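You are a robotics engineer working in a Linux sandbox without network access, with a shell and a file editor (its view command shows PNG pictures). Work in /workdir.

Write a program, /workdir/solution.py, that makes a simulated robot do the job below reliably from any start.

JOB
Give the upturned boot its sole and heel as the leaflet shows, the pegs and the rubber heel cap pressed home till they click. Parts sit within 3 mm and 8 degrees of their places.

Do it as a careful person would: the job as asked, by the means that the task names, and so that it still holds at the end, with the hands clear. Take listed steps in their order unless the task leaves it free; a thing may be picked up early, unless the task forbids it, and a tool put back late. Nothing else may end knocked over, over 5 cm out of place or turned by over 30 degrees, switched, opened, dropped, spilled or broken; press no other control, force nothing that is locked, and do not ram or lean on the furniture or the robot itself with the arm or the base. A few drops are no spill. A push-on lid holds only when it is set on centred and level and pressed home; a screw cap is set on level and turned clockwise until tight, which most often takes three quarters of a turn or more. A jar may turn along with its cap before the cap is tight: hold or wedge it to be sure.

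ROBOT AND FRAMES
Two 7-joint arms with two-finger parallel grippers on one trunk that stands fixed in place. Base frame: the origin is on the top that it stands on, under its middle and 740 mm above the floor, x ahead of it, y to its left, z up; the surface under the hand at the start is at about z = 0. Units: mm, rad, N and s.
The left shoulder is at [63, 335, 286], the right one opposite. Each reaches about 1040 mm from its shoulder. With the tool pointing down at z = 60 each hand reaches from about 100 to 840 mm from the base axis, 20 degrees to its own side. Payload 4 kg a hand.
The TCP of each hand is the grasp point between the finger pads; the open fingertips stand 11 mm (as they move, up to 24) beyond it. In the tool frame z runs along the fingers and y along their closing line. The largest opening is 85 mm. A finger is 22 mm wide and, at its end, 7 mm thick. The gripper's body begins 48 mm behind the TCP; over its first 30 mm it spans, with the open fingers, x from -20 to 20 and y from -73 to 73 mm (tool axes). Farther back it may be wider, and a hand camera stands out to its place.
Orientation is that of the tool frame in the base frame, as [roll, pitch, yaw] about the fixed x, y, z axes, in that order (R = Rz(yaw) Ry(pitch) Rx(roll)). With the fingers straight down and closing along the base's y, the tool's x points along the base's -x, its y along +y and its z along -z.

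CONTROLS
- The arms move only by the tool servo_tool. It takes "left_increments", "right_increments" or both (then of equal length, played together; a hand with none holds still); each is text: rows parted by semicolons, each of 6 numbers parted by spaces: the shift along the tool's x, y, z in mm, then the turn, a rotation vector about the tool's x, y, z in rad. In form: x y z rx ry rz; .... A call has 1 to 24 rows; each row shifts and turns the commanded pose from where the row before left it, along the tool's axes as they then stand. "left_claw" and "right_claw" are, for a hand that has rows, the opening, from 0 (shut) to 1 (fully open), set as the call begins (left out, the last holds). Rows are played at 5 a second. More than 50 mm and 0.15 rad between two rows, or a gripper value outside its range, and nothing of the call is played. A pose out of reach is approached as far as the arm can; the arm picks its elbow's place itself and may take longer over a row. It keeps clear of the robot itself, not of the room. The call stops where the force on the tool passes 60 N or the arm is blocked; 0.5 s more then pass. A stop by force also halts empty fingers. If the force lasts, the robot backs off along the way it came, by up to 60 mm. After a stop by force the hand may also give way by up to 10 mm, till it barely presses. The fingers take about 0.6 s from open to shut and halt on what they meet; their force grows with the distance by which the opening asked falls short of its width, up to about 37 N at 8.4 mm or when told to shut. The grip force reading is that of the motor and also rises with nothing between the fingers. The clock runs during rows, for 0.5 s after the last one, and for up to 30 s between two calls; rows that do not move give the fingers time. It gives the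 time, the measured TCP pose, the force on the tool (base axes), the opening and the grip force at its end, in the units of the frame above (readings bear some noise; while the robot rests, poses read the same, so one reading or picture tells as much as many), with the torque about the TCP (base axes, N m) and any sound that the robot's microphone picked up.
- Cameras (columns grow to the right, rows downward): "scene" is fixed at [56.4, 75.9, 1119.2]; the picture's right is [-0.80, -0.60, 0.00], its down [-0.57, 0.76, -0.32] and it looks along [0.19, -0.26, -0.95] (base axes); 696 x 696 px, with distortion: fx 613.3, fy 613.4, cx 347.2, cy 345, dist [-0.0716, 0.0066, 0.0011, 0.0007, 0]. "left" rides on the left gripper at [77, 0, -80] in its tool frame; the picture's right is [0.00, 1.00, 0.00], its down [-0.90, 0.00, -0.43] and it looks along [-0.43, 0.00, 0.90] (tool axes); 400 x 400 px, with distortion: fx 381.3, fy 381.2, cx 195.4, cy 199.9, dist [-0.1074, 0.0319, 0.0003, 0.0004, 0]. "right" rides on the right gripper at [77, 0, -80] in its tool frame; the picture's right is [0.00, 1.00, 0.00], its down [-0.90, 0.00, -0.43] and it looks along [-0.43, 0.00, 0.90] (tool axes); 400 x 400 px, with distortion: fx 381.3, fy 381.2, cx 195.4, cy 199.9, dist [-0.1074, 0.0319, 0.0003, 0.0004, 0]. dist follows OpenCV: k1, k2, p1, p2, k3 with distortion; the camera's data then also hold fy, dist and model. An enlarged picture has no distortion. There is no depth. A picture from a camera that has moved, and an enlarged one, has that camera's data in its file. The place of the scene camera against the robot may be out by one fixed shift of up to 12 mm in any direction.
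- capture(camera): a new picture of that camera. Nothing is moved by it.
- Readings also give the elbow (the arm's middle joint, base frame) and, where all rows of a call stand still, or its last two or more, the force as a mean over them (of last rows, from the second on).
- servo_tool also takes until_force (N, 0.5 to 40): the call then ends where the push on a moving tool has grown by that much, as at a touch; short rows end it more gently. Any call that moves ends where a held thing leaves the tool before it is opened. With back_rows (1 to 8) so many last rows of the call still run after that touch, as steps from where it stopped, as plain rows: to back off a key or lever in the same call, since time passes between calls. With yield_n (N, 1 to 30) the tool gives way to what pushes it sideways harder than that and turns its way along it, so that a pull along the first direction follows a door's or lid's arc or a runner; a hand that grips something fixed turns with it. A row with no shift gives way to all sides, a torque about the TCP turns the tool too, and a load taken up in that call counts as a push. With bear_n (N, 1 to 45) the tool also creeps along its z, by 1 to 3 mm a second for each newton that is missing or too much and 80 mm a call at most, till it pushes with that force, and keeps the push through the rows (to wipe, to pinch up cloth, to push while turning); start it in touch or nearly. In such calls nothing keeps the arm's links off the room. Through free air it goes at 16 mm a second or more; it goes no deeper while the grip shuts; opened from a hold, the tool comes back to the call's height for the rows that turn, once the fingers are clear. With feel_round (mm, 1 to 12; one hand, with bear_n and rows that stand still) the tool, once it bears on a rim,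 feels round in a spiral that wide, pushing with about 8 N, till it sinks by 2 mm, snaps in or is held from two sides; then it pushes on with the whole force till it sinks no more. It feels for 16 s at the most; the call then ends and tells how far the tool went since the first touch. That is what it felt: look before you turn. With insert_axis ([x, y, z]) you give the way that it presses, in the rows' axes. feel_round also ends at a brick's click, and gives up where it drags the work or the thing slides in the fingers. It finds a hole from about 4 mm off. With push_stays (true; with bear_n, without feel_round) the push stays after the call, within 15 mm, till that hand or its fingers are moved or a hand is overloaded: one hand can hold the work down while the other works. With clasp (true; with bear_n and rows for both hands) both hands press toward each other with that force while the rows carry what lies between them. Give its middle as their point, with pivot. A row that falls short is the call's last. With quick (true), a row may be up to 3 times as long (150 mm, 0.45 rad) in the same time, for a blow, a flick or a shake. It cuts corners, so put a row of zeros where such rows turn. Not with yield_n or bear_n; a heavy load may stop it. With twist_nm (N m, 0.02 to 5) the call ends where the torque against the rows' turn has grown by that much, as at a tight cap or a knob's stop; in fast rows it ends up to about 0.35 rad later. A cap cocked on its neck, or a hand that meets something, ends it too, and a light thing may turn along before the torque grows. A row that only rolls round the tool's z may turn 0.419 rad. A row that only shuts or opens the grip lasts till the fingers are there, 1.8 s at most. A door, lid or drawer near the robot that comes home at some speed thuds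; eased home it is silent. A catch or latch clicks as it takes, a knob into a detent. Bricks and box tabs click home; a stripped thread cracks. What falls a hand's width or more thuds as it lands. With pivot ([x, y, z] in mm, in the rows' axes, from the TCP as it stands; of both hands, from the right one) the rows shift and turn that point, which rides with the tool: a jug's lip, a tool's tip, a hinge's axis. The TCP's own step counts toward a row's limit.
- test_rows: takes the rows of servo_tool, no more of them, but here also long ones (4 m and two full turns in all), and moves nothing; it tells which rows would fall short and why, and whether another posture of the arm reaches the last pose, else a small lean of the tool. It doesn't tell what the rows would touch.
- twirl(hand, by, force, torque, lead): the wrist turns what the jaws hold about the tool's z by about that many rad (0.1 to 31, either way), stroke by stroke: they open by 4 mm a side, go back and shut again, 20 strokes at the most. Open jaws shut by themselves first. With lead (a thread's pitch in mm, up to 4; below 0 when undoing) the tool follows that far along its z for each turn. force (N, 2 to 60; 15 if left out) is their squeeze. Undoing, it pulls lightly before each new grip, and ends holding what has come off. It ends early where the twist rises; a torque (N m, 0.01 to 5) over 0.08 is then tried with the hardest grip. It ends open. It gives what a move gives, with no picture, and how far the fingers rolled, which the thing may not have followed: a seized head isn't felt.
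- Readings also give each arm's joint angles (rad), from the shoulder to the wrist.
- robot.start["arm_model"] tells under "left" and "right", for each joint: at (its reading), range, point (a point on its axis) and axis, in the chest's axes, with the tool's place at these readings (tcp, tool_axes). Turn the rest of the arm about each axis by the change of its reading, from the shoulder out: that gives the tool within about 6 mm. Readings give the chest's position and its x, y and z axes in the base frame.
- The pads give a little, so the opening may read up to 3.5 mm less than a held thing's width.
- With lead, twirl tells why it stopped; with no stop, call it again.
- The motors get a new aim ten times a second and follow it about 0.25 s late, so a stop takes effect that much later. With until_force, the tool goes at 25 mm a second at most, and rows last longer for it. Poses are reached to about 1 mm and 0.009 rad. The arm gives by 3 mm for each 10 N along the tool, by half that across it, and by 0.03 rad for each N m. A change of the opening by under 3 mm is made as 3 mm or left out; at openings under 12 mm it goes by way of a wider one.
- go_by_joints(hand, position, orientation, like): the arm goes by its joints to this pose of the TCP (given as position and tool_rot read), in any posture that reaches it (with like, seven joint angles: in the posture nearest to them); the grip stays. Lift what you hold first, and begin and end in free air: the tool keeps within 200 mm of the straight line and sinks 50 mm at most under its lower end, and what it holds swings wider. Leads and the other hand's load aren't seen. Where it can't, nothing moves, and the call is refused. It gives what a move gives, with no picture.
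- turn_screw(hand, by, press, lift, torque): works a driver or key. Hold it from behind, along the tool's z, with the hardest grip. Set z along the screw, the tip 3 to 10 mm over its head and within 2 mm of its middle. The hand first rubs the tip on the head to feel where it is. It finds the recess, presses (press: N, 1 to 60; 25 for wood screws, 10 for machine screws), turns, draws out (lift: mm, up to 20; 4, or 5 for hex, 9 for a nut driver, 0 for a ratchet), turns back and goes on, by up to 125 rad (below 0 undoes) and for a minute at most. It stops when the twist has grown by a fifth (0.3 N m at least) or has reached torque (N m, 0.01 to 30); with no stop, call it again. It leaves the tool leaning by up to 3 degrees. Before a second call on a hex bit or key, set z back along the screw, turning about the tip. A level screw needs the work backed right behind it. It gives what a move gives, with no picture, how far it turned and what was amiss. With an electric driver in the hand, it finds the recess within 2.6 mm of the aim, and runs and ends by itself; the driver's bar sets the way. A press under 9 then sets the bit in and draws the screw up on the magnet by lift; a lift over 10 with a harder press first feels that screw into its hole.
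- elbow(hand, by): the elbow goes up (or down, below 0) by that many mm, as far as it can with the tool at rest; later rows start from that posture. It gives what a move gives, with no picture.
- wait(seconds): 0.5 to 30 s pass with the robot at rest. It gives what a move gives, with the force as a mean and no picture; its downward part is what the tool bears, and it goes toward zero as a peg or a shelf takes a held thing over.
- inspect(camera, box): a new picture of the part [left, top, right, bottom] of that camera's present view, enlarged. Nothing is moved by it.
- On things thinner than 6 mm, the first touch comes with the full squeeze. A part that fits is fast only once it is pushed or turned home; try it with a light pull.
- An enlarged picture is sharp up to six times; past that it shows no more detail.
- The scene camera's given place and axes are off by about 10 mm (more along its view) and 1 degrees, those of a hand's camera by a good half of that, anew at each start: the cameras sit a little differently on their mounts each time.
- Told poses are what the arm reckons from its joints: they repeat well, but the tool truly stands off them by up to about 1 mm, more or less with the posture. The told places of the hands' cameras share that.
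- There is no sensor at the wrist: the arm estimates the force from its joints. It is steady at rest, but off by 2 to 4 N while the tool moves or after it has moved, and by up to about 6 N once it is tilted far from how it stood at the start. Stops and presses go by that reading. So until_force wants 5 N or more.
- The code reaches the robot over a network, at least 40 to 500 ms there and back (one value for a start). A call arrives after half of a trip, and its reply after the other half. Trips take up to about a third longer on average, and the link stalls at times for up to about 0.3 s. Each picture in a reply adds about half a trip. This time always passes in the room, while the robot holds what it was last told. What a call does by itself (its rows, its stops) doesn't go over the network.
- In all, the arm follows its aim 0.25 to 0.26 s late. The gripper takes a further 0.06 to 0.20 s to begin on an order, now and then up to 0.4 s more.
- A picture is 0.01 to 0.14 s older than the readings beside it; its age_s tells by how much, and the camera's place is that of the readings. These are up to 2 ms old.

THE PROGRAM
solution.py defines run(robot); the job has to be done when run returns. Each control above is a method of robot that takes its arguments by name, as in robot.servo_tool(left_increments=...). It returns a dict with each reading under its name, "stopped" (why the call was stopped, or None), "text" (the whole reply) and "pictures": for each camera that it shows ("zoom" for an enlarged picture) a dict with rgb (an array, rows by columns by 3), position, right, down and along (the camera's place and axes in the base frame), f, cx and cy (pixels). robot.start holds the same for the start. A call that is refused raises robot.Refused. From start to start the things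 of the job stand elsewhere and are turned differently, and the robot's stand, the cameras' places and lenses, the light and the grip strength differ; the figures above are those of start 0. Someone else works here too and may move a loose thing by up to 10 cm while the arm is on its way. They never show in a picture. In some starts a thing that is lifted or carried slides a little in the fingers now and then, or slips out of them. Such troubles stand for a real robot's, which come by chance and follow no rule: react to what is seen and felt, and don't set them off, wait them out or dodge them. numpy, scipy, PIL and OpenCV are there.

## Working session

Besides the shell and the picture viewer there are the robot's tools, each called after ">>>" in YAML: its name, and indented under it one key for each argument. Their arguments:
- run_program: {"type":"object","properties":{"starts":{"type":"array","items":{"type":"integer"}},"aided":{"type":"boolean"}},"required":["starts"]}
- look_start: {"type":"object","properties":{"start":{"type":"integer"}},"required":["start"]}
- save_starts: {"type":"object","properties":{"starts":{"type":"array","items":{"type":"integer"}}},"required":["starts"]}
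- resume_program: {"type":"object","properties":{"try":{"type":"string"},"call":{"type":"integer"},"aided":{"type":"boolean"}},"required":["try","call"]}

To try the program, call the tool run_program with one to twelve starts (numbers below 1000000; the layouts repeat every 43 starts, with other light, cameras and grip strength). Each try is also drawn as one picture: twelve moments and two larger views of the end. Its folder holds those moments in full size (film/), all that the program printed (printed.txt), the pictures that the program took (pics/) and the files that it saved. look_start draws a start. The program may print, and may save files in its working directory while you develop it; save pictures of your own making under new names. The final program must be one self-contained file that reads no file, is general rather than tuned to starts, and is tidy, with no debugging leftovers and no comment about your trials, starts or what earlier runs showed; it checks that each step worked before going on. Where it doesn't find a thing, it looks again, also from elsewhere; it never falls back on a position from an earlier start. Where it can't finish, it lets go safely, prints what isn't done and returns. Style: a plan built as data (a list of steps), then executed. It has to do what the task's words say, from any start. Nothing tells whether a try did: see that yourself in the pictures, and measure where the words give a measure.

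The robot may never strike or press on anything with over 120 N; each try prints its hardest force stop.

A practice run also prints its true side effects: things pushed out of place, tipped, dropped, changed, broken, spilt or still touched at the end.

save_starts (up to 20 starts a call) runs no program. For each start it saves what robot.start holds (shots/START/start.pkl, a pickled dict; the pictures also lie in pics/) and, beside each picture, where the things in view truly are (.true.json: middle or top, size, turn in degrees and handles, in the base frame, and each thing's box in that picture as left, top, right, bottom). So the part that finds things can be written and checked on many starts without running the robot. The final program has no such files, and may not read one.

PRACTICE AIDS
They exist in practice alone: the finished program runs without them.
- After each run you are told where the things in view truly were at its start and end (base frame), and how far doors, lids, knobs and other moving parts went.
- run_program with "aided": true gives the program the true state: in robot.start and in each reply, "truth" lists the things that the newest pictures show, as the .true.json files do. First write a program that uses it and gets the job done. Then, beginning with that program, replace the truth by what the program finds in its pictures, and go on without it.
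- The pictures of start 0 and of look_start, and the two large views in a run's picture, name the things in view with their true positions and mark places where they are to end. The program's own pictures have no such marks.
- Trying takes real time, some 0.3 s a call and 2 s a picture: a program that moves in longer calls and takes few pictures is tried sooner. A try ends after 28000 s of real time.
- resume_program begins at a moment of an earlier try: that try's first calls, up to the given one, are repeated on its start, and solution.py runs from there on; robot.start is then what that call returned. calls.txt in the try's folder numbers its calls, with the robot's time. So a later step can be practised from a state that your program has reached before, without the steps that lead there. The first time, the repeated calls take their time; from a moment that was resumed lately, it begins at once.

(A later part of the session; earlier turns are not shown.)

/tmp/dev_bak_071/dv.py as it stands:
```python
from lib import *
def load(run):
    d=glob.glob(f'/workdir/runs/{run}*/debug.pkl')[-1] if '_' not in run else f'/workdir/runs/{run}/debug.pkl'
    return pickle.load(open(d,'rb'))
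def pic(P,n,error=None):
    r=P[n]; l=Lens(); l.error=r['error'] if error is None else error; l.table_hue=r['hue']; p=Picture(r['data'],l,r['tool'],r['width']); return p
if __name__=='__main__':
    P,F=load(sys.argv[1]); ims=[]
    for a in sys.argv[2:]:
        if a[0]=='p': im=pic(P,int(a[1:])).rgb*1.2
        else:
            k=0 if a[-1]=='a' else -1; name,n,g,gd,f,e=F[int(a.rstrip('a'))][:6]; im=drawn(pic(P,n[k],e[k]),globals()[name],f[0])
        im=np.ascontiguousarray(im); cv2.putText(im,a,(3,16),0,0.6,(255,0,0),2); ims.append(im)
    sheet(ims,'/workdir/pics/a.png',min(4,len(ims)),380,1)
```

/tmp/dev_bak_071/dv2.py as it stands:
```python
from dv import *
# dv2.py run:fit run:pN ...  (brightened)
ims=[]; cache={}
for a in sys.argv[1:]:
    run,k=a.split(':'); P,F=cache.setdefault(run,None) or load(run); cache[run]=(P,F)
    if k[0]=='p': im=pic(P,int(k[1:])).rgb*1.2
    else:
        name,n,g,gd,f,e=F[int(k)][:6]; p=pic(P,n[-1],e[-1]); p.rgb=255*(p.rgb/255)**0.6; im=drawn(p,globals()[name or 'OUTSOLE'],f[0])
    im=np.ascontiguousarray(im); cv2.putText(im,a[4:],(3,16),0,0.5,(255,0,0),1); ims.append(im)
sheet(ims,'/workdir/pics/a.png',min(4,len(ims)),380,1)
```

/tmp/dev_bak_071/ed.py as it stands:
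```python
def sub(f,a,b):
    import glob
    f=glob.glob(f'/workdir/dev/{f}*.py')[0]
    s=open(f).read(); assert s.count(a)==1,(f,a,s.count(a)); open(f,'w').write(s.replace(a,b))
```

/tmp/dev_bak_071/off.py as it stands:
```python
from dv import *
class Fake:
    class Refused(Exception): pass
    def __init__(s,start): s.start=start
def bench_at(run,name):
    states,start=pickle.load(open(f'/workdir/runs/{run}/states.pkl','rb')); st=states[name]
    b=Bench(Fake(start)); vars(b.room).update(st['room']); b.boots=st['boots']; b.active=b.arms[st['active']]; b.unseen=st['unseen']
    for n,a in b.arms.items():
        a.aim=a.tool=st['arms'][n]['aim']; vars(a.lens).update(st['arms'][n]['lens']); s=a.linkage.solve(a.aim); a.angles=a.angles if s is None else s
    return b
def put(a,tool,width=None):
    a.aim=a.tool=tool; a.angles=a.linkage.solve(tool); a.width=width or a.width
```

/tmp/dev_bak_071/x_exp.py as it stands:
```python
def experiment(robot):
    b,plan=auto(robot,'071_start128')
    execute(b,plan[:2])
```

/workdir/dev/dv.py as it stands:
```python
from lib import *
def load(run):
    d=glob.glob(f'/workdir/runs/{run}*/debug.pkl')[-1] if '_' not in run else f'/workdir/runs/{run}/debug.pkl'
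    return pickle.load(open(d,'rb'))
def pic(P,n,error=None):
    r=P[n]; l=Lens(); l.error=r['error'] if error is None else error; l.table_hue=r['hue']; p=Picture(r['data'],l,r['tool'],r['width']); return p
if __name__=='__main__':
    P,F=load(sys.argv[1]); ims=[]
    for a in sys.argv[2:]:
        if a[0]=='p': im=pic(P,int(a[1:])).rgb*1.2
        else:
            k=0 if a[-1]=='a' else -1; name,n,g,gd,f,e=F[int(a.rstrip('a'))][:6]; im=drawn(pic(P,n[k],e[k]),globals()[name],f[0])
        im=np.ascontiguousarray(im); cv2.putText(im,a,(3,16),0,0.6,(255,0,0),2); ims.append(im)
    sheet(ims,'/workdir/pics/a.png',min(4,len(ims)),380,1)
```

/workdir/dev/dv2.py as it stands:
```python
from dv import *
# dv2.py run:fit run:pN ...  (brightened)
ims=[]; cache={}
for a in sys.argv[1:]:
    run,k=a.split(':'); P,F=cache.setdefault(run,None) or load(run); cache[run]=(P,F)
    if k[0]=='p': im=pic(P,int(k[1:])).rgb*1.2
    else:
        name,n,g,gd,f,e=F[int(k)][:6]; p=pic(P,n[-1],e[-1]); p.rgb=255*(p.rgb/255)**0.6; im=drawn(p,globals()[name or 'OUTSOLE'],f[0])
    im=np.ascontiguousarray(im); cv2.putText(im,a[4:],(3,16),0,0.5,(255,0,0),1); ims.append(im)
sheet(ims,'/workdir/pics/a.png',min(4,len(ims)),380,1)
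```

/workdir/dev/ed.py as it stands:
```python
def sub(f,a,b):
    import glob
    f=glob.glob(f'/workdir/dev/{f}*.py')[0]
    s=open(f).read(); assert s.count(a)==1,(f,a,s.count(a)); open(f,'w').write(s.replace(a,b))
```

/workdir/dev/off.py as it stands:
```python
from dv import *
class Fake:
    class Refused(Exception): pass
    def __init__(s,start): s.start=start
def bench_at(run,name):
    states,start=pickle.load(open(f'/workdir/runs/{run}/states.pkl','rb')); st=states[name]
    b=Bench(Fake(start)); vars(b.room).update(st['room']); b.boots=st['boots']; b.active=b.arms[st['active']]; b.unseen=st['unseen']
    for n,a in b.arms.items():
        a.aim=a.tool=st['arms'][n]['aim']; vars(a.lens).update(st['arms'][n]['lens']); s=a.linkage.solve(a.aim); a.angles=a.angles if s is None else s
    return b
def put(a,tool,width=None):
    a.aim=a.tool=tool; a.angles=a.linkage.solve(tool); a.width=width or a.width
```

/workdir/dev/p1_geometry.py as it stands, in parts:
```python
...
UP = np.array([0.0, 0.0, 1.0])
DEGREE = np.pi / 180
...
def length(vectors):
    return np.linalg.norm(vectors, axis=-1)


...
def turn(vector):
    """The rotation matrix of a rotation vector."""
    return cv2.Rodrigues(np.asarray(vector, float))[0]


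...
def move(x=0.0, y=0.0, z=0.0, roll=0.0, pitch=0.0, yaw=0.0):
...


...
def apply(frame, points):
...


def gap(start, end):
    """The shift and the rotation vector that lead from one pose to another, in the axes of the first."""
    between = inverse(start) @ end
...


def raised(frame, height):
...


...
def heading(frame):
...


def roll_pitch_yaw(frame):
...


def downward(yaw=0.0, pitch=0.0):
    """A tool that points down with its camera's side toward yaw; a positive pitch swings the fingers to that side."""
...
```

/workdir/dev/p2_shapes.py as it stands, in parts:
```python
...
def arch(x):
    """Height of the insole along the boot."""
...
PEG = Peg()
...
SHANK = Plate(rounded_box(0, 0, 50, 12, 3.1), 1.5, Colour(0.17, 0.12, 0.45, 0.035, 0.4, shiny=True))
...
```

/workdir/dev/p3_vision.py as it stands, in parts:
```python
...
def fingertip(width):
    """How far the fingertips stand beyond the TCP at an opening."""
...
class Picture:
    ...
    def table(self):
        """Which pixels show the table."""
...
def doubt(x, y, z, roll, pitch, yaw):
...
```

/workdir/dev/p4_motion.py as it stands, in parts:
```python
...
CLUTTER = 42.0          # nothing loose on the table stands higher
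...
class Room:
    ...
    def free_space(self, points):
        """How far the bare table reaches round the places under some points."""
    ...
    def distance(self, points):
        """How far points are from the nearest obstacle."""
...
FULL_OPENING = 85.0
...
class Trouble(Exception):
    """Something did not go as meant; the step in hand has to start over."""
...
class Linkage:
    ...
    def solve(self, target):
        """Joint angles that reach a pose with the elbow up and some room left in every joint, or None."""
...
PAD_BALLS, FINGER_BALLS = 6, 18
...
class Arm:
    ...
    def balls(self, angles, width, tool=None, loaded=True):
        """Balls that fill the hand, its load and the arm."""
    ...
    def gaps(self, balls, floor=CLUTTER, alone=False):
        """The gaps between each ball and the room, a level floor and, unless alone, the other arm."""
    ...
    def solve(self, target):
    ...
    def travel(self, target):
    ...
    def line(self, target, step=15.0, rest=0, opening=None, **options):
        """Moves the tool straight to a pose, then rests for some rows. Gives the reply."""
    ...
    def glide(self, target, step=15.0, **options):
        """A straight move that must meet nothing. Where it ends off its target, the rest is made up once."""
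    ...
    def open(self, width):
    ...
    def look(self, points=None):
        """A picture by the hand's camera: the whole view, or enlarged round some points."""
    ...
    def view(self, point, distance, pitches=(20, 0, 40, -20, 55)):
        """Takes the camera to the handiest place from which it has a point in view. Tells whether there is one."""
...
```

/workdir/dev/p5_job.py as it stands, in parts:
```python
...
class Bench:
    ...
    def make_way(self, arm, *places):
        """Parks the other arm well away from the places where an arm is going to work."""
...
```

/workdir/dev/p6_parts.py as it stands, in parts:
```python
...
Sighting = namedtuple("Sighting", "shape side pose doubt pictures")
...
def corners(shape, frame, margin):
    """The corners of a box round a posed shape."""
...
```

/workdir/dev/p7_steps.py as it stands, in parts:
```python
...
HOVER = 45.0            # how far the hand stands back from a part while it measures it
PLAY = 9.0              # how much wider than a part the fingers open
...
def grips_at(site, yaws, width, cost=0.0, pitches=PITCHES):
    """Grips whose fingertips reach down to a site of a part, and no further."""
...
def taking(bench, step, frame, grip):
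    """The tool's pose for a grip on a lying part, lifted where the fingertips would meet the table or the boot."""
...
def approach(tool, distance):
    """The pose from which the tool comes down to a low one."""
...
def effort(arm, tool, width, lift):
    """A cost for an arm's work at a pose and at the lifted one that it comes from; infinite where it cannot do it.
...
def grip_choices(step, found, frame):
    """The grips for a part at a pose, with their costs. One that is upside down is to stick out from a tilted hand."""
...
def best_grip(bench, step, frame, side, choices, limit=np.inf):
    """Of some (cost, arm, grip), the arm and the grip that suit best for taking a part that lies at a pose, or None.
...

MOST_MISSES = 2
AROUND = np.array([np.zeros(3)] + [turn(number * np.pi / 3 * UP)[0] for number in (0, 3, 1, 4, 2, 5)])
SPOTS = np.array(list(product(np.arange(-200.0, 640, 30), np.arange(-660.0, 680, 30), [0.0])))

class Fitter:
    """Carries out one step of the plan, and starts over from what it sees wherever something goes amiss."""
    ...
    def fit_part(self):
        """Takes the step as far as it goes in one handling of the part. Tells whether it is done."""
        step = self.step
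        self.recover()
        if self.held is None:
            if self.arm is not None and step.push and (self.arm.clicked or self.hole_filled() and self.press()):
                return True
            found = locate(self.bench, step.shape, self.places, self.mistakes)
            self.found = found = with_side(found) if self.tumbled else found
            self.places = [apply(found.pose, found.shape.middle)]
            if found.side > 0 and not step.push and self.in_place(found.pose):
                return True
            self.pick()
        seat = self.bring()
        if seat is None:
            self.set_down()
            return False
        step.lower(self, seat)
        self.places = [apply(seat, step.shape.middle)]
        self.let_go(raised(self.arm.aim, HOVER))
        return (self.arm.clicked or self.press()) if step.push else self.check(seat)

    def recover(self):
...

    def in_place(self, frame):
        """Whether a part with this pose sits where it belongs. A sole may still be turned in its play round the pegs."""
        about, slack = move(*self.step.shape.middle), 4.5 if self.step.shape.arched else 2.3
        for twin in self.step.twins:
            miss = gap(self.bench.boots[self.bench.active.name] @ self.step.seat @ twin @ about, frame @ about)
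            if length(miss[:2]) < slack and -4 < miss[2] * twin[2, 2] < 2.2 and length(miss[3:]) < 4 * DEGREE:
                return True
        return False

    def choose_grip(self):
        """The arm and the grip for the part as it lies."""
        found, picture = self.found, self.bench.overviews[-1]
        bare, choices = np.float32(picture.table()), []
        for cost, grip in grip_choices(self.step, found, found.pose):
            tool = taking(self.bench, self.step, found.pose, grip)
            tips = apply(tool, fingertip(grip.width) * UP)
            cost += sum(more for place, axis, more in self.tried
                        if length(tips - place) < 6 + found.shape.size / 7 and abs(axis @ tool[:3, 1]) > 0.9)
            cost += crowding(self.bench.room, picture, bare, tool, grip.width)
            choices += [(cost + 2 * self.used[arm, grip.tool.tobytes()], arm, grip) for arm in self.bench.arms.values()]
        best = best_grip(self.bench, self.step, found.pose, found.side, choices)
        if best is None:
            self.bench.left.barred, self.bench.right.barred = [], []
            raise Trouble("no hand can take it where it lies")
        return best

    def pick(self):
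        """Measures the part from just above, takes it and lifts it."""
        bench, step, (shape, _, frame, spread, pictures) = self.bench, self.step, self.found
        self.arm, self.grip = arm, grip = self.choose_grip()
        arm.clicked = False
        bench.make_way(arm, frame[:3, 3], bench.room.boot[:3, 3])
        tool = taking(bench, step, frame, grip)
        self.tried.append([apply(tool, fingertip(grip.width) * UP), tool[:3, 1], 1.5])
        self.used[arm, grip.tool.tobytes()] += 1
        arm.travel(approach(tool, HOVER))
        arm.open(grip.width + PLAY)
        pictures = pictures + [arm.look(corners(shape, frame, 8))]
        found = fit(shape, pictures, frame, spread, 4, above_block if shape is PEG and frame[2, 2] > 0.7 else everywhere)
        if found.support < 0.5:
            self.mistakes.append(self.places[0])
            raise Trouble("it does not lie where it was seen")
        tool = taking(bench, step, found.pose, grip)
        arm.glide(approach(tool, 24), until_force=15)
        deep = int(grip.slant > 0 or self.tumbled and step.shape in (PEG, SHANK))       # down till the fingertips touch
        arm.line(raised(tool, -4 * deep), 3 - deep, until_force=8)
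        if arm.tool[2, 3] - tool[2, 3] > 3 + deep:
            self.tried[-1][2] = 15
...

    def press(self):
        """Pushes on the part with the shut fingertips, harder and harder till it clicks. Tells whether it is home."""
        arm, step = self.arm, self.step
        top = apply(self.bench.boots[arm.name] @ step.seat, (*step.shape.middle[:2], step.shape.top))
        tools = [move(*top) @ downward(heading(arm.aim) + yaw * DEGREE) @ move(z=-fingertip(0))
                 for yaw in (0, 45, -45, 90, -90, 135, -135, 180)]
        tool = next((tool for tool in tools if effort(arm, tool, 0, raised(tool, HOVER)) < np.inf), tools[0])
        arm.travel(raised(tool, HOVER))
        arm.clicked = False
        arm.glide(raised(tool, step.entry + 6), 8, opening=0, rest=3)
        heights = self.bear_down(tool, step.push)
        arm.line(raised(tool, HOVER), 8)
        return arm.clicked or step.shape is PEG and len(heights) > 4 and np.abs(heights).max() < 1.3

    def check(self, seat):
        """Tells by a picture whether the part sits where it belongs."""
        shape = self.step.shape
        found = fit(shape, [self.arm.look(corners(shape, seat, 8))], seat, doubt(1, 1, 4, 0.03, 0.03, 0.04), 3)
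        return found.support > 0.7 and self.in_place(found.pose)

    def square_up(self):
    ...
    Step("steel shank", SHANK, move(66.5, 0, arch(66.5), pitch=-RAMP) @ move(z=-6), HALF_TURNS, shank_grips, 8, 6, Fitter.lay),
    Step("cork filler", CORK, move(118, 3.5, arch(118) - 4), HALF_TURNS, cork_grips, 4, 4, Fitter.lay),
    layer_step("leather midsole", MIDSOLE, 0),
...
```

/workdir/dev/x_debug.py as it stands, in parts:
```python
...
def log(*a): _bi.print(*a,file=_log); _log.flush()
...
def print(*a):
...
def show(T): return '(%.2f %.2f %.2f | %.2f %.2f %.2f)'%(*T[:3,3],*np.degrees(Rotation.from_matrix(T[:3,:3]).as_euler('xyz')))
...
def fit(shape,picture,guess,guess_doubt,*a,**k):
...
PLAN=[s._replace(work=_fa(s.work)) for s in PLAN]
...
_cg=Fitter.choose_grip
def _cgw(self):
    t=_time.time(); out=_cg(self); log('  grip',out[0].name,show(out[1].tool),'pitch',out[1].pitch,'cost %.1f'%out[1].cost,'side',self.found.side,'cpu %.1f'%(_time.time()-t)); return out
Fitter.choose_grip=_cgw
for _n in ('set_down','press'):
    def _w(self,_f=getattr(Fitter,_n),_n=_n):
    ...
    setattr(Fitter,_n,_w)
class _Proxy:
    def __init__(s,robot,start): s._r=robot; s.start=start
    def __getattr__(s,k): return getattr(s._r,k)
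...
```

```bash
cd /workdir/dev; cat > /tmp/nh.py <<'EOF'
from off import *
import sys
def why(arm,tool,width,lift):
    if tool[2,2]>=0.2: return 'up'
    a=arm.solve(tool); b=None if a is None else arm.solve(lift)
    if b is None: return 'ik'
    if np.abs(a-b).max()>0.6: return 'jump'
    out=[]
    for fr,j in ((lift,b),(tool,a)):
        g=arm.gaps(arm.balls(j,width,fr,loaded=False),floor=0,alone=True)[:,PAD_BALLS:]; k=np.unravel_index(g.argmin(),g.shape); out.append((round(g.min()),int(k[0]),int(k[1]+PAD_BALLS)))
    return min(out)
for run,name in (('075_start130','rubber outsole'),('075_start136','steel shank')):
    P,F=load(run); b=bench_at(run,name); step=[s for s in PLAN if s.name==name][0]
    frame=F[-1][4][0]; print(run,show(frame)); found=Sighting(step.shape,1,frame,None,[])
    res=[]
    for cost,grip in grip_choices(step,found,frame):
        tool=taking(b,step,frame,grip)
        for arm in b.arms.values():
            w=why(arm,tool,grip.width+PLAY,approach(tool,HOVER))
            if not isinstance(w,str): res.append((w,arm.name,grip.pitch,grip.tool[:3,3].round(),round(grip.width),round(np.degrees(grip.slant)),np.degrees(roll_pitch_yaw(tool)).round()))
    for r in sorted(res,key=lambda r:-r[0][0])[:6]: print('  ',*r)
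EOF
PYTHONPATH=.:$PYTHONPATH python3 /tmp/nh.py; grep -c . ../runs/075_start130/log.txt; python3 dv2.py 075_start130:59 075_start136:p44 075_start136:p45 075_start136:p46 2>&1 | tail -1
```

```text
075_start130 (238.06 93.26 10.24 | -0.53 5.40 -168.80)
   (1, 0, 27) left 45 [144.   2.  29.] 59 0 [ 179.  -33. -168.]
   (1, 0, 27) right 45 [144.   2.  29.] 59 0 [ 179.  -33. -168.]
   (-1, 0, 27) left 0 [79. -1. 24.] 61 0 [ 179.   -4. -169.]
   (-1, 0, 27) right 0 [79. -1. 24.] 61 0 [ 179.   -4. -169.]
   (-2, 0, 23) left -20 [138.   1.  29.] 63 0 [-179.   13.   11.]
   (-2, 0, 23) right -20 [138.   1.  29.] 63 0 [-179.   13.   11.]
075_start136 (174.93 -3.79 2.50 | 0.80 -1.24 90.00)
   (-4, 0, 23) left 60 [ -0. -13.  19.] 50 0 [ 177.  -61. -178.]
   (-4, 0, 23) right 60 [ -0. -13.  19.] 50 0 [ 177.  -61. -178.]
   (-18, 0, 24) left 32 [-4.  0. 26.] 12 0 [-179.  -33.   89.]
   (-18, 0, 11) right 45 [10. -0. 24.] 12 0 [179. -44. -89.]
   (-18, 0, 23) left 32 [-18.   0.  26.] 12 0 [-179.  -33.   89.]
   (-18, 0, 23) left 45 [-24.   0.  24.] 12 0 [-179.  -46.   89.]
233
```

View /workdir/pics/a.png

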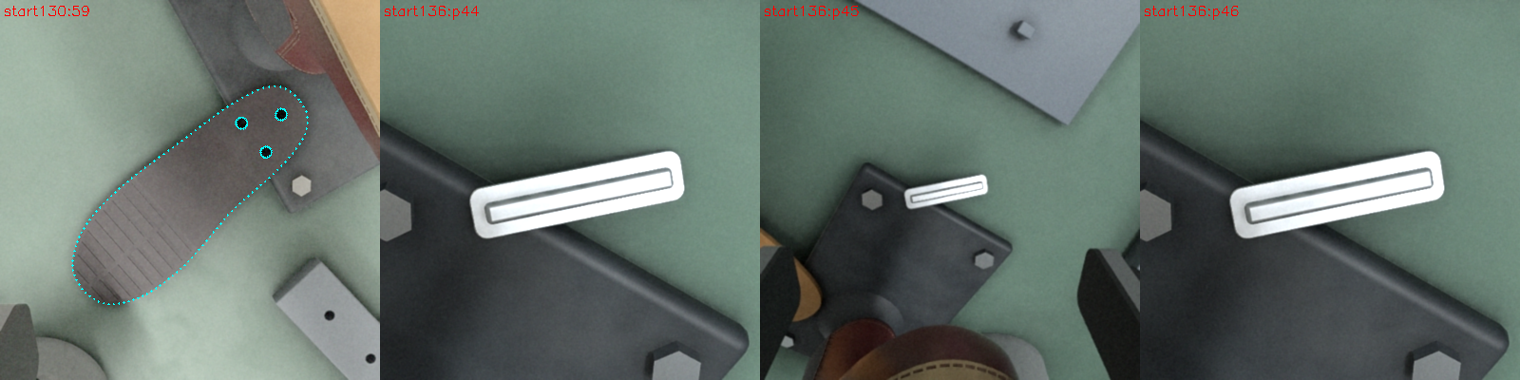

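```bash
cd /workdir/dev; cat > /tmp/e1.py <<'EOF'
from ed import *
sub('p7','''            if found.side > 0 and not step.push and self.in_place(found.pose):
                return True
            self.pick()
''','''            if found.side > 0 and not step.push and self.is_there():
                return True
            self.pick()
''')
sub('p7','''        return (self.arm.clicked or self.press()) if step.push else self.check(seat)
''','''        return (self.arm.clicked or self.press()) if step.push else (self.check() or self.settle())
''')
sub('p7','''    def in_place(self, frame):
        """Whether a part with this pose sits where it belongs. A sole may still be turned in its play round the pegs."""
        about, slack = move(*self.step.shape.middle), 4.5 if self.step.shape.arched else 2.3
        for twin in self.step.twins:
            miss = gap(self.bench.boots[self.bench.active.name] @ self.step.seat @ twin @ about, frame @ about)
            if length(miss[:2]) < slack and -4 < miss[2] * twin[2, 2] < 2.2 and length(miss[3:]) < 4 * DEGREE:
                return True
        return False

''','''    def is_there(self):
        """Whether the part that has just been found is on its seat already, as a slanting look from close by tells."""
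        middle = apply(self.bench.room.boot @ self.step.seat, self.step.shape.middle)
        if length((self.places[0] - middle) * [1, 1, 0.4]) > 7:
            return False
        self.arm = self.bench.active
        return self.arm.view(middle, 130 + self.step.shape.size / 3, (-10, 0, 10, 55)) and (self.check() or self.settle())

''')
sub('p7','''        """The arm and the grip for the part as it lies."""''','''        """The arm and the grip for the part as it lies, or None."""''')
sub('p7','''        best = best_grip(self.bench, self.step, found.pose, found.side, choices)
        if best is None:
            self.bench.left.barred, self.bench.right.barred = [], []
            raise Trouble("no hand can take it where it lies")
        return best
''','''        return best_grip(self.bench, self.step, found.pose, found.side, choices)

    def drag_out(self):
        """Bears on a part that lies awkwardly with the shut fingertips, and drags it toward open table."""
        bench, room, (shape, _, frame, _, _) = self.bench, self.bench.room, self.found
        bench.left.barred, bench.right.barred, self.tried = [], [], []
        points = apply(frame, shape.inner[::3])
        ways = [DRAG * turn(number * np.pi / 6 * UP)[0] for number in range(12)]
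        ways = [way for way in ways if room.distance(points + way / 2).min() > min(room.distance(points).min(), 0) - 3]
        ways.sort(key=lambda way: -np.mean(np.minimum(room.free_space(points + way), 25)
                                           + np.minimum(room.distance(points + 2 * way + 100 * UP), 90)))
        sites = [move(*apply(frame, shape.middle + [share * shape.size, 0, 0])) for share in ((0,) if shape is PEG else (0, -0.3, 0.3))]
        for way, site in product(ways[:4], sites):
            tools = [grip.tool for grip in grips_at(site, range(0, 360, 30), 0, pitches=(0, 20, -20, -32, 45, 57))]
            cost, arm, tool = min(((effort(arm, tool, 0, approach(tool, HOVER)) + 4 * tool[2, 2], arm, tool)
                                   for tool, arm in product(tools, bench.arms.values())), key=first)
            if cost + effort(arm, move(*way) @ tool, 0, approach(move(*way) @ tool, HOVER)) < np.inf:
                self.arm = arm
                bench.make_way(arm, tool[:3, 3])
                arm.open(0)
                arm.travel(approach(tool, HOVER))
                arm.glide(approach(tool, 15), until_force=15)
                arm.line(raised(tool, -12), 2, until_force=8)
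                arm.line(move(*way[:2], -2.5) @ arm.aim, 5, until_force=15)
                arm.line(approach(arm.aim, HOVER))
                self.places.insert(0, self.places[0] + way)
                return
''')
sub('p7','''        self.arm, self.grip = arm, grip = self.choose_grip()
''','''        low = self.places[0][2] < CLUTTER and frame[2, 2] < (0.7 if shape is PEG else 2)
        choice = None if low and sum(cost >= 5 for _, _, cost in self.tried) >= 3 else self.choose_grip()
        if choice is None:
            if low:
                self.drag_out()
            raise Trouble("no hand could take it where it lay")
        self.arm, self.grip = arm, grip = choice
''')
sub('p7','''        pictures = pictures + [arm.look(corners(shape, frame, 8))]
''','''        pictures = pictures + [arm.look(corners(shape, frame, 8))]
        spread = spread + doubt(0, 0, 0, 0.07, 0.07, 0) * (self.tumbled and shape is not PEG)
''')
sub('p7','''    def press(self):
        """Pushes on the part with the shut fingertips, harder and harder till it clicks. Tells whether it is home."""
        arm, step = self.arm, self.step
        top = apply(self.bench.boots[arm.name] @ step.seat, (*step.shape.middle[:2], step.shape.top))
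        tools = [move(*top) @ downward(heading(arm.aim) + yaw * DEGREE) @ move(z=-fingertip(0))
                 for yaw in (0, 45, -45, 90, -90, 135, -135, 180)]
        tool = next((tool for tool in tools if effort(arm, tool, 0, raised(tool, HOVER)) < np.inf), tools[0])
        arm.travel(raised(tool, HOVER))
        arm.clicked = False
        arm.glide(raised(tool, step.entry + 6), 8, opening=0, rest=3)
        heights''','''    def point_at(self, height):
        """Takes the shut fingertips to over the seat. Gives the tool's pose in which they are at a height over it."""
        arm, step = self.arm, self.step
        site = self.bench.boots[arm.name] @ step.seat @ move(*step.shape.middle[:2], height)
        tools = [site @ downward(heading(arm.aim) - heading(site) + yaw * DEGREE) @ move(z=-fingertip(0))
                 for yaw in (0, 45, -45, 90, -90, 135, -135, 180)]
        tool = next((tool for tool in tools if effort(arm, tool, 0, raised(tool, HOVER)) < np.inf), tools[0])
        arm.travel(raised(tool, HOVER))
        arm.clicked = False
        arm.glide(raised(tool, step.entry + 6), 8, opening=0, rest=3)
        return tool

    def settle(self):
        """Rubs a part that may have caught on the rim of its pocket to and fro. Tells whether it then sits in it."""
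        if not self.step.rim:
            return False
        arm, tool = self.arm, self.point_at(self.step.rim + 0.3)
        arm.line(tool, 1.5, until_force=15)
        for way in 3 * AROUND[::-1]:
            arm.line(move(*way) @ tool, 2, until_force=15)
        arm.glide(raised(tool, HOVER), 8, opening=FULL_OPENING)
        return self.check(5.5)

    def press(self):
        """Pushes on the part with the shut fingertips, harder and harder till it clicks. Tells whether it is home."""
        arm, step = self.arm, self.step
        tool = self.point_at(step.shape.top)
        heights''')
sub('p7','''    def check(self, seat):
        """Tells by a picture whether the part sits where it belongs."""
        shape = self.step.shape
        found = fit(shape, [self.arm.look(corners(shape, seat, 8))], seat, doubt(1, 1, 4, 0.03, 0.03, 0.04), 3)
        return found.support > 0.7 and self.in_place(found.pose)
''','''    def check(self, degrees=4.0):
        """Tells by a picture whether the part sits where it belongs. A sole may still be turned in its play."""
        shape, seat = self.step.shape, self.bench.boots[self.arm.name] @ self.step.seat
        spread = doubt(1, 1, 0.7 if shape is SHANK else 4, 0.03, 0.03, 0.04)
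        found = fit(shape, [self.arm.look(corners(shape, seat, 8))], seat, spread, 3)
        miss = gap(seat @ move(*shape.middle), found.pose @ move(*shape.middle))
        return (found.support > 0.7 and length(miss[:2]) < (4.5 if shape.arched else 2.3) and -4 < miss[2] < 2.2
                and length(miss[3:]) < degrees * DEGREE)
''')
sub('p7','''MOST_MISSES = 2
''','''MOST_MISSES = 2
DRAG = 45.0
''')
sub('p7','move(118, 3.5, arch(118) - 4)','move(118, 3.3, arch(118) - 4)')
sub('x_debug',"for _n in ('set_down','press'):","for _n in ('set_down','press','drag_out'):")
sub('x_debug',"out=_cg(self); log(","out=_cg(self); out and log(")
sub('x_debug',"class _Proxy:","""_se=Fitter.settle
def _sew(self):
    r=_se(self)
    if self.step.rim: print(self.step.name+': settle %s'%r)
    return r
Fitter.settle=_sew
class _Proxy:""")
EOF
PYTHONPATH=.:$PYTHONPATH python3 /tmp/e1.py; grep -n "in_place" p*.py x_*.py; cd ..; grep -n "STEP\|>>>" runs/075_start136/log.txt | tail -14 | head -4; grep -n "STEP" runs/075_start130/log.txt | tail -3; grep -B2 -A3 "held thing left" runs/075_start136/log.txt | cut -c1-100; grep -B8 -m1 "cork filler: attempt" runs/075_start135/log.txt | cut -c1-100; tail -5 runs/075_start136/calls.txt | cut -c1-100
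```

```text
52:STEP peg 2 call 55
76:STEP peg 3 call 79
99:STEP steel shank call 101
114:>>> steel shank: the left arm was stopped on its way: stopped (left hand): the held thing left the tool; the commanded pose is now the measured one
133:STEP cork filler call 130
159:STEP leather midsole call 154
190:STEP rubber outsole call 185
  l line t274 #113 [268.4 -70.9  84.3] err [ 0.08  0.28 -0.42  0.07 -0.2   0.13] w11.9/42 F[1. 0. 1.
   fit30 SHANK p[34] (268.29 -70.57 61.76 | -0.68 -0.45 138.22) sup 0.96 moved [ 0.33 -0.41 -0.08 -0
  l reach t279 #116 [109.8  56.2 192.1] err [106.48   5.43  11.41   1.76  -5.36  -1.94] w0.0/32 F[1.
>>> steel shank: the left arm was stopped on its way: stopped (left hand): the held thing left the t
  l reach t284 #119 [207.  -39.8 133. ] err [-0.36 -0.36  0.66  0.09  0.11 -0.  ] w0.0/33 F[-0. -0. 
  l line t286 #120 [207.  -39.8 133. ] err [-0.29 -0.43  0.36  0.09  0.11 -0.  ] w84.7/0 F[-0. -1.  
   fit31 SHANK p[35] (179.59 -6.85 13.85 | -0.04 -0.14 90.08) sup 0.98 moved [-2.32 -2.27  5.35 -0.0
   fit50 CORK p[49] (341.64 -251.43 61.19 | 0.50 0.19 92.40) sup 1.00 moved [-1.09  0.13 -0.23  0.72
  r reach t356 #150 [321.7 -42.  196.7] err [-0.17  0.33  0.59  0.27 -0.09  0.03] w42.4/37 F[ 0. -0.
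   fit51 CORK p[50] (321.66 -42.59 172.32 | -0.07 -0.23 90.31) sup 0.98 moved [ 0.26  0.14  0.43 -0.
  r line t358 #152 [321.9 -42.2 180.3] err [ 0.04 -0.24 -0.23 -0.11 -0.04 -0.11] w42.4/38 F[ 0. -0. 
  r line t359 #153 [321.9 -42.2 175.7] err [ 0.24 -0.34 -0.04 -0.11  0.07 -0.11] w42.4/37 F[-0. -0. 
  r line t361 #154 [321.9 -42.2 175.7] err [ 0.24 -0.34 -0.04 -0.11  0.07 -0.11] w52.1/0 F[0. 0. 0.]
  r line t363 #155 [321.9 -42.2 220.7] err [ 0.24  0.06 -0.35 -0.06  0.07 -0.11] w52.1/0 F[-1. -1.  
   fit52 CORK p[51] (322.90 -42.35 149.53 | -6.58 -0.14 90.18) sup 1.00 moved [ 0.27 -0.46  1.02 -6.
>>> cork filler: attempt returned False
143 306.7 s inspect
144 308.4 s go_by_joints
145 308.6 s capture
146 309.3 s inspect
147 313.3 s servo_tool
```

```bash
cd /workdir && cat build.sh && ./build.sh && python3 -m py_compile solution.py && wc -l dev/p*.py solution.py && cat dev/x_exp.py && cat dev/x_debug.py
```

```text
#!/bin/sh
# build.sh [final|exp]
cd /workdir
case "$1" in
final) cat dev/p[0-8]_*.py > solution.py;;
drop) cat dev/p[0-8]_*.py dev/x_drop.py dev/x_debug.py > solution.py;;
exp) cat dev/p[0-8]_*.py dev/x_exp.py dev/x_debug.py > solution.py;;
*) cat dev/p[0-8]_*.py dev/x_debug.py > solution.py;;
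esac
python3 -m py_compile solution.py && wc -l solution.py
2014 solution.py
   101 dev/p1_geometry.py
   138 dev/p2_shapes.py
   291 dev/p3_vision.py
   395 dev/p4_motion.py
   146 dev/p5_job.py
   149 dev/p6_parts.py
   625 dev/p7_steps.py
    51 dev/p8_run.py
  2014 solution.py
  3910 total
def experiment(robot):
    b,plan=auto(robot,'071_start128','071_start119')
    execute(b,plan[:1])


# ---- development harness
import warnings as _w; _w.simplefilter('ignore')
import pickle as _pk, time as _time, traceback as _tb, builtins as _bi
np.set_printoptions(linewidth=200, suppress=True, precision=2)
_log=open('log.txt','w'); _state={'t':0,'calls':0}; _sum=[]
def log(*a): _bi.print(*a,file=_log); _log.flush()
_msgs={}
def print(*a):
    log('>>>',*a); m=' '.join(map(str,a)).replace('fitting the ','').replace('was stopped on its way: stopped','stop').replace('the held thing left the tool','LEFT').replace(' (right hand)','').replace(' (left hand)','')
    if 'returned False' not in m: _msgs.setdefault(m[:64] if 'File' not in m else m[-300:],[]).append(int(_state['t']))
def show(T): return '(%.2f %.2f %.2f | %.2f %.2f %.2f)'%(*T[:3,3],*np.degrees(Rotation.from_matrix(T[:3,:3]).as_euler('xyz')))
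_NAME={id(v):k for k,v in list(globals().items()) if isinstance(v,(Plate,Peg))}
_pics=[]; _fits=[]; _rooms=[]
_pinit=Picture.__init__
def _init(self,data,lens,tool=None,width=None,*a,**k):
    _pinit(self,data,lens,tool,width,*a,**k); self.n=len(_pics)
    _pics.append(dict(data=data,tool=tool,width=width,error=lens.error.copy(),hue=lens.table_hue.copy()))
Picture.__init__=_init
_fit=fit
def fit(shape,picture,guess,guess_doubt,*a,**k):
    f=_fit(shape,picture,guess,guess_doubt,*a,**k)
    _fits.append((_NAME.get(id(shape)),[p.n for p in picture],guess,guess_doubt,tuple(f),[p.lens.error.copy() for p in picture],a[0] if a else 4))
    g=gap(guess@move(*shape.middle),f.pose@move(*shape.middle))
    log('   fit%d %s p%s %s sup %.2f moved %s'%(len(_fits)-1,_NAME.get(id(shape)),[p.n for p in picture],show(f.pose),f.support,g*[1,1,1,57.3,57.3,57.3]))
    return f
_call=Arm.call
def _c(self,control,**a):
    try: r=_call(self,control,**a)
    except Refusal as e:
        print('refused'); log('  REFUSED',e,show(self.tool),self.angles,{k:np.round(v,2) for k,v in a.items() if k in ('position','orientation','like')}); raise
    self._last=(control,a,r); _state['t']=r['t']; _state['calls']+=1; return r
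Arm.call=_c
def _wrap(name):
    f=getattr(Arm,name)
    def g(self,target,*a,**k):
        try: return f(self,target,*a,**k)
        finally:
            if hasattr(self,'_last'):
                c,aa,r=self._last; e=gap(target,self.tool)
                extra=' '.join(l for l in r['text'].split('\n') if not l.startswith(('left_','right_','left joints','right joints','chest','t:','stopped')))
                log('  %s %s t%.0f #%d %s err %s w%.1f/%.0f F%s %s %s %s'%(self.name[0],name,r['t'],_state['calls']+len(_pics)-2,target[:3,3].round(1),e*[1,1,1,57.3,57.3,57.3],self.width,r[self.name+'_grip_force'],np.round(r[self.name+'_ft_force']),{a:(round(float(b),1) if np.isscalar(b) else '') for a,b in k.items() if a!='rest'} or '',(r['stopped'] or '')[:150],extra))
    setattr(Arm,name,g)
_wrap('line'); _wrap('reach')
_route=Arm.route
def _ro(self,target):
    t=_time.time(); r=_route(self,target)
    if r is None or len(r)>3 or _time.time()-t>2: log('   route',self.name,r and len(r),'cpu %.1f'%(_time.time()-t))
    if r is None: _pk.dump((dict(vars(self.room)),{a.name:(a.aim,a.angles,a.width,a.load) for a in (self,self.other)},self.name,target),open('noroute%d.pkl'%min(len(_rooms),3),'wb')); _rooms.append(0)
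    return r
Arm.route=_ro
def _dumpstate(b,name):
    st=dict(call=_state['calls']+len(_pics)-2+_state.get('offset',0),room=dict(vars(b.room)),boots=b.boots,active=b.active.name,unseen=b.unseen,
        overviews=[(_pics[p.n]['data'],'left' if p.lens is b.left.lens else 'right',p.tool,p.width,p.clear.astype(np.float16)) for p in b.overviews],
        arms={n:dict(aim=a.aim,barred=a.barred,lens=dict(vars(a.lens))) for n,a in b.arms.items()})
    _states[name]=st; return st['call']
_states={}
_finit=Fitter.__init__
def _fi(self,bench,step):
    log('STEP',step.name,'call',_dumpstate(bench,step.name)); _finit(self,bench,step)
Fitter.__init__=_fi
def _fa(_f):
    def g(self):
        r=_f(self)
        if not r: print(self.step.name+': attempt returned False')
        return r
    return g
PLAN=[s._replace(work=_fa(s.work)) for s in PLAN]
_fin=Fitter.feel_in
def _fe(self,seat):
    p=_fin(self,seat); d=(p-seat)[:2,3]; log('  depth %.1f'%(seat[2,3]+self.step.entry-(self.arm.tool@self.held)[2,3]))
    if length(d)>0: print(self.step.name+': probe %s'%d.round(1))
    return p
Fitter.feel_in=_fe
_cg=Fitter.choose_grip
def _cgw(self):
    t=_time.time(); out=_cg(self); out and log('  grip',out[0].name,show(out[1].tool),'pitch',out[1].pitch,'cost %.1f'%out[1].cost,'side',self.found.side,'cpu %.1f'%(_time.time()-t)); return out
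Fitter.choose_grip=_cgw
for _n in ('set_down','press','drag_out'):
    def _w(self,_f=getattr(Fitter,_n),_n=_n):
        print(self.step.name+': '+_n); return _f(self)
    setattr(Fitter,_n,_w)
_se=Fitter.settle
def _sew(self):
    r=_se(self)
    if self.step.rim: print(self.step.name+': settle %s'%r)
    return r
Fitter.settle=_sew
class _Proxy:
    def __init__(s,robot,start): s._r=robot; s.start=start
    def __getattr__(s,k): return getattr(s._r,k)
def restore(robot,run,name):
    states,start=_pk.load(open(f'/workdir/runs/{run}/states.pkl','rb')); st=states[name]
    b=Bench(_Proxy(robot,start)); vars(b.room).update(st['room']); b.boots=st['boots']; b.active=b.arms[st['active']]; b.unseen=st['unseen']
    for n,a in b.arms.items():
        if n+'_position' in robot.start: a.read(robot.start)
        a.aim=st['arms'][n]['aim']; a.barred=st['arms'][n]['barred']; vars(a.lens).update(st['arms'][n]['lens'])
    for data,n,tool,width,clear in st['overviews']:
        p=Picture(data,b.arms[n].lens,tool,width); p.clear=np.float32(clear); b.overviews.append(p)
    for a in b.arms.values(): a.call('wait',seconds=0.5)
    _state['start']=start
    return b,PLAN[[s.name for s in PLAN].index(name):]
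def auto(robot,*runs):
    best=[]
    for run in runs:
        states,start=_pk.load(open(f'/workdir/runs/{run}/states.pkl','rb'))
        for name,st in states.items():
            best.append((sum(length(np.array(robot.start[n+'_position'])-st['arms'][n]['aim'][:3,3]) for n in ('left','right') if n+'_position' in robot.start),run,name))
    d,run,name=min(best); _bi.print(run,name,round(d,1))
    return restore(robot,run,name)
ATTEMPTS=10
_run=globals().get('experiment',run)
def run(robot):
    t=_time.time()
    try: _run(robot)
    except Exception: print(_tb.format_exc()[-700:])
    _pk.dump((_pics,_fits),open('debug.pkl','wb')); _pk.dump((_states,_state.get('start',dict(robot.start))),open('states.pkl','wb')); _bi.print(' | '.join('%s @%d%s'%(m,ts[0],'x%d'%len(ts) if len(ts)>1 else '') for m,ts in _msgs.items()))
```

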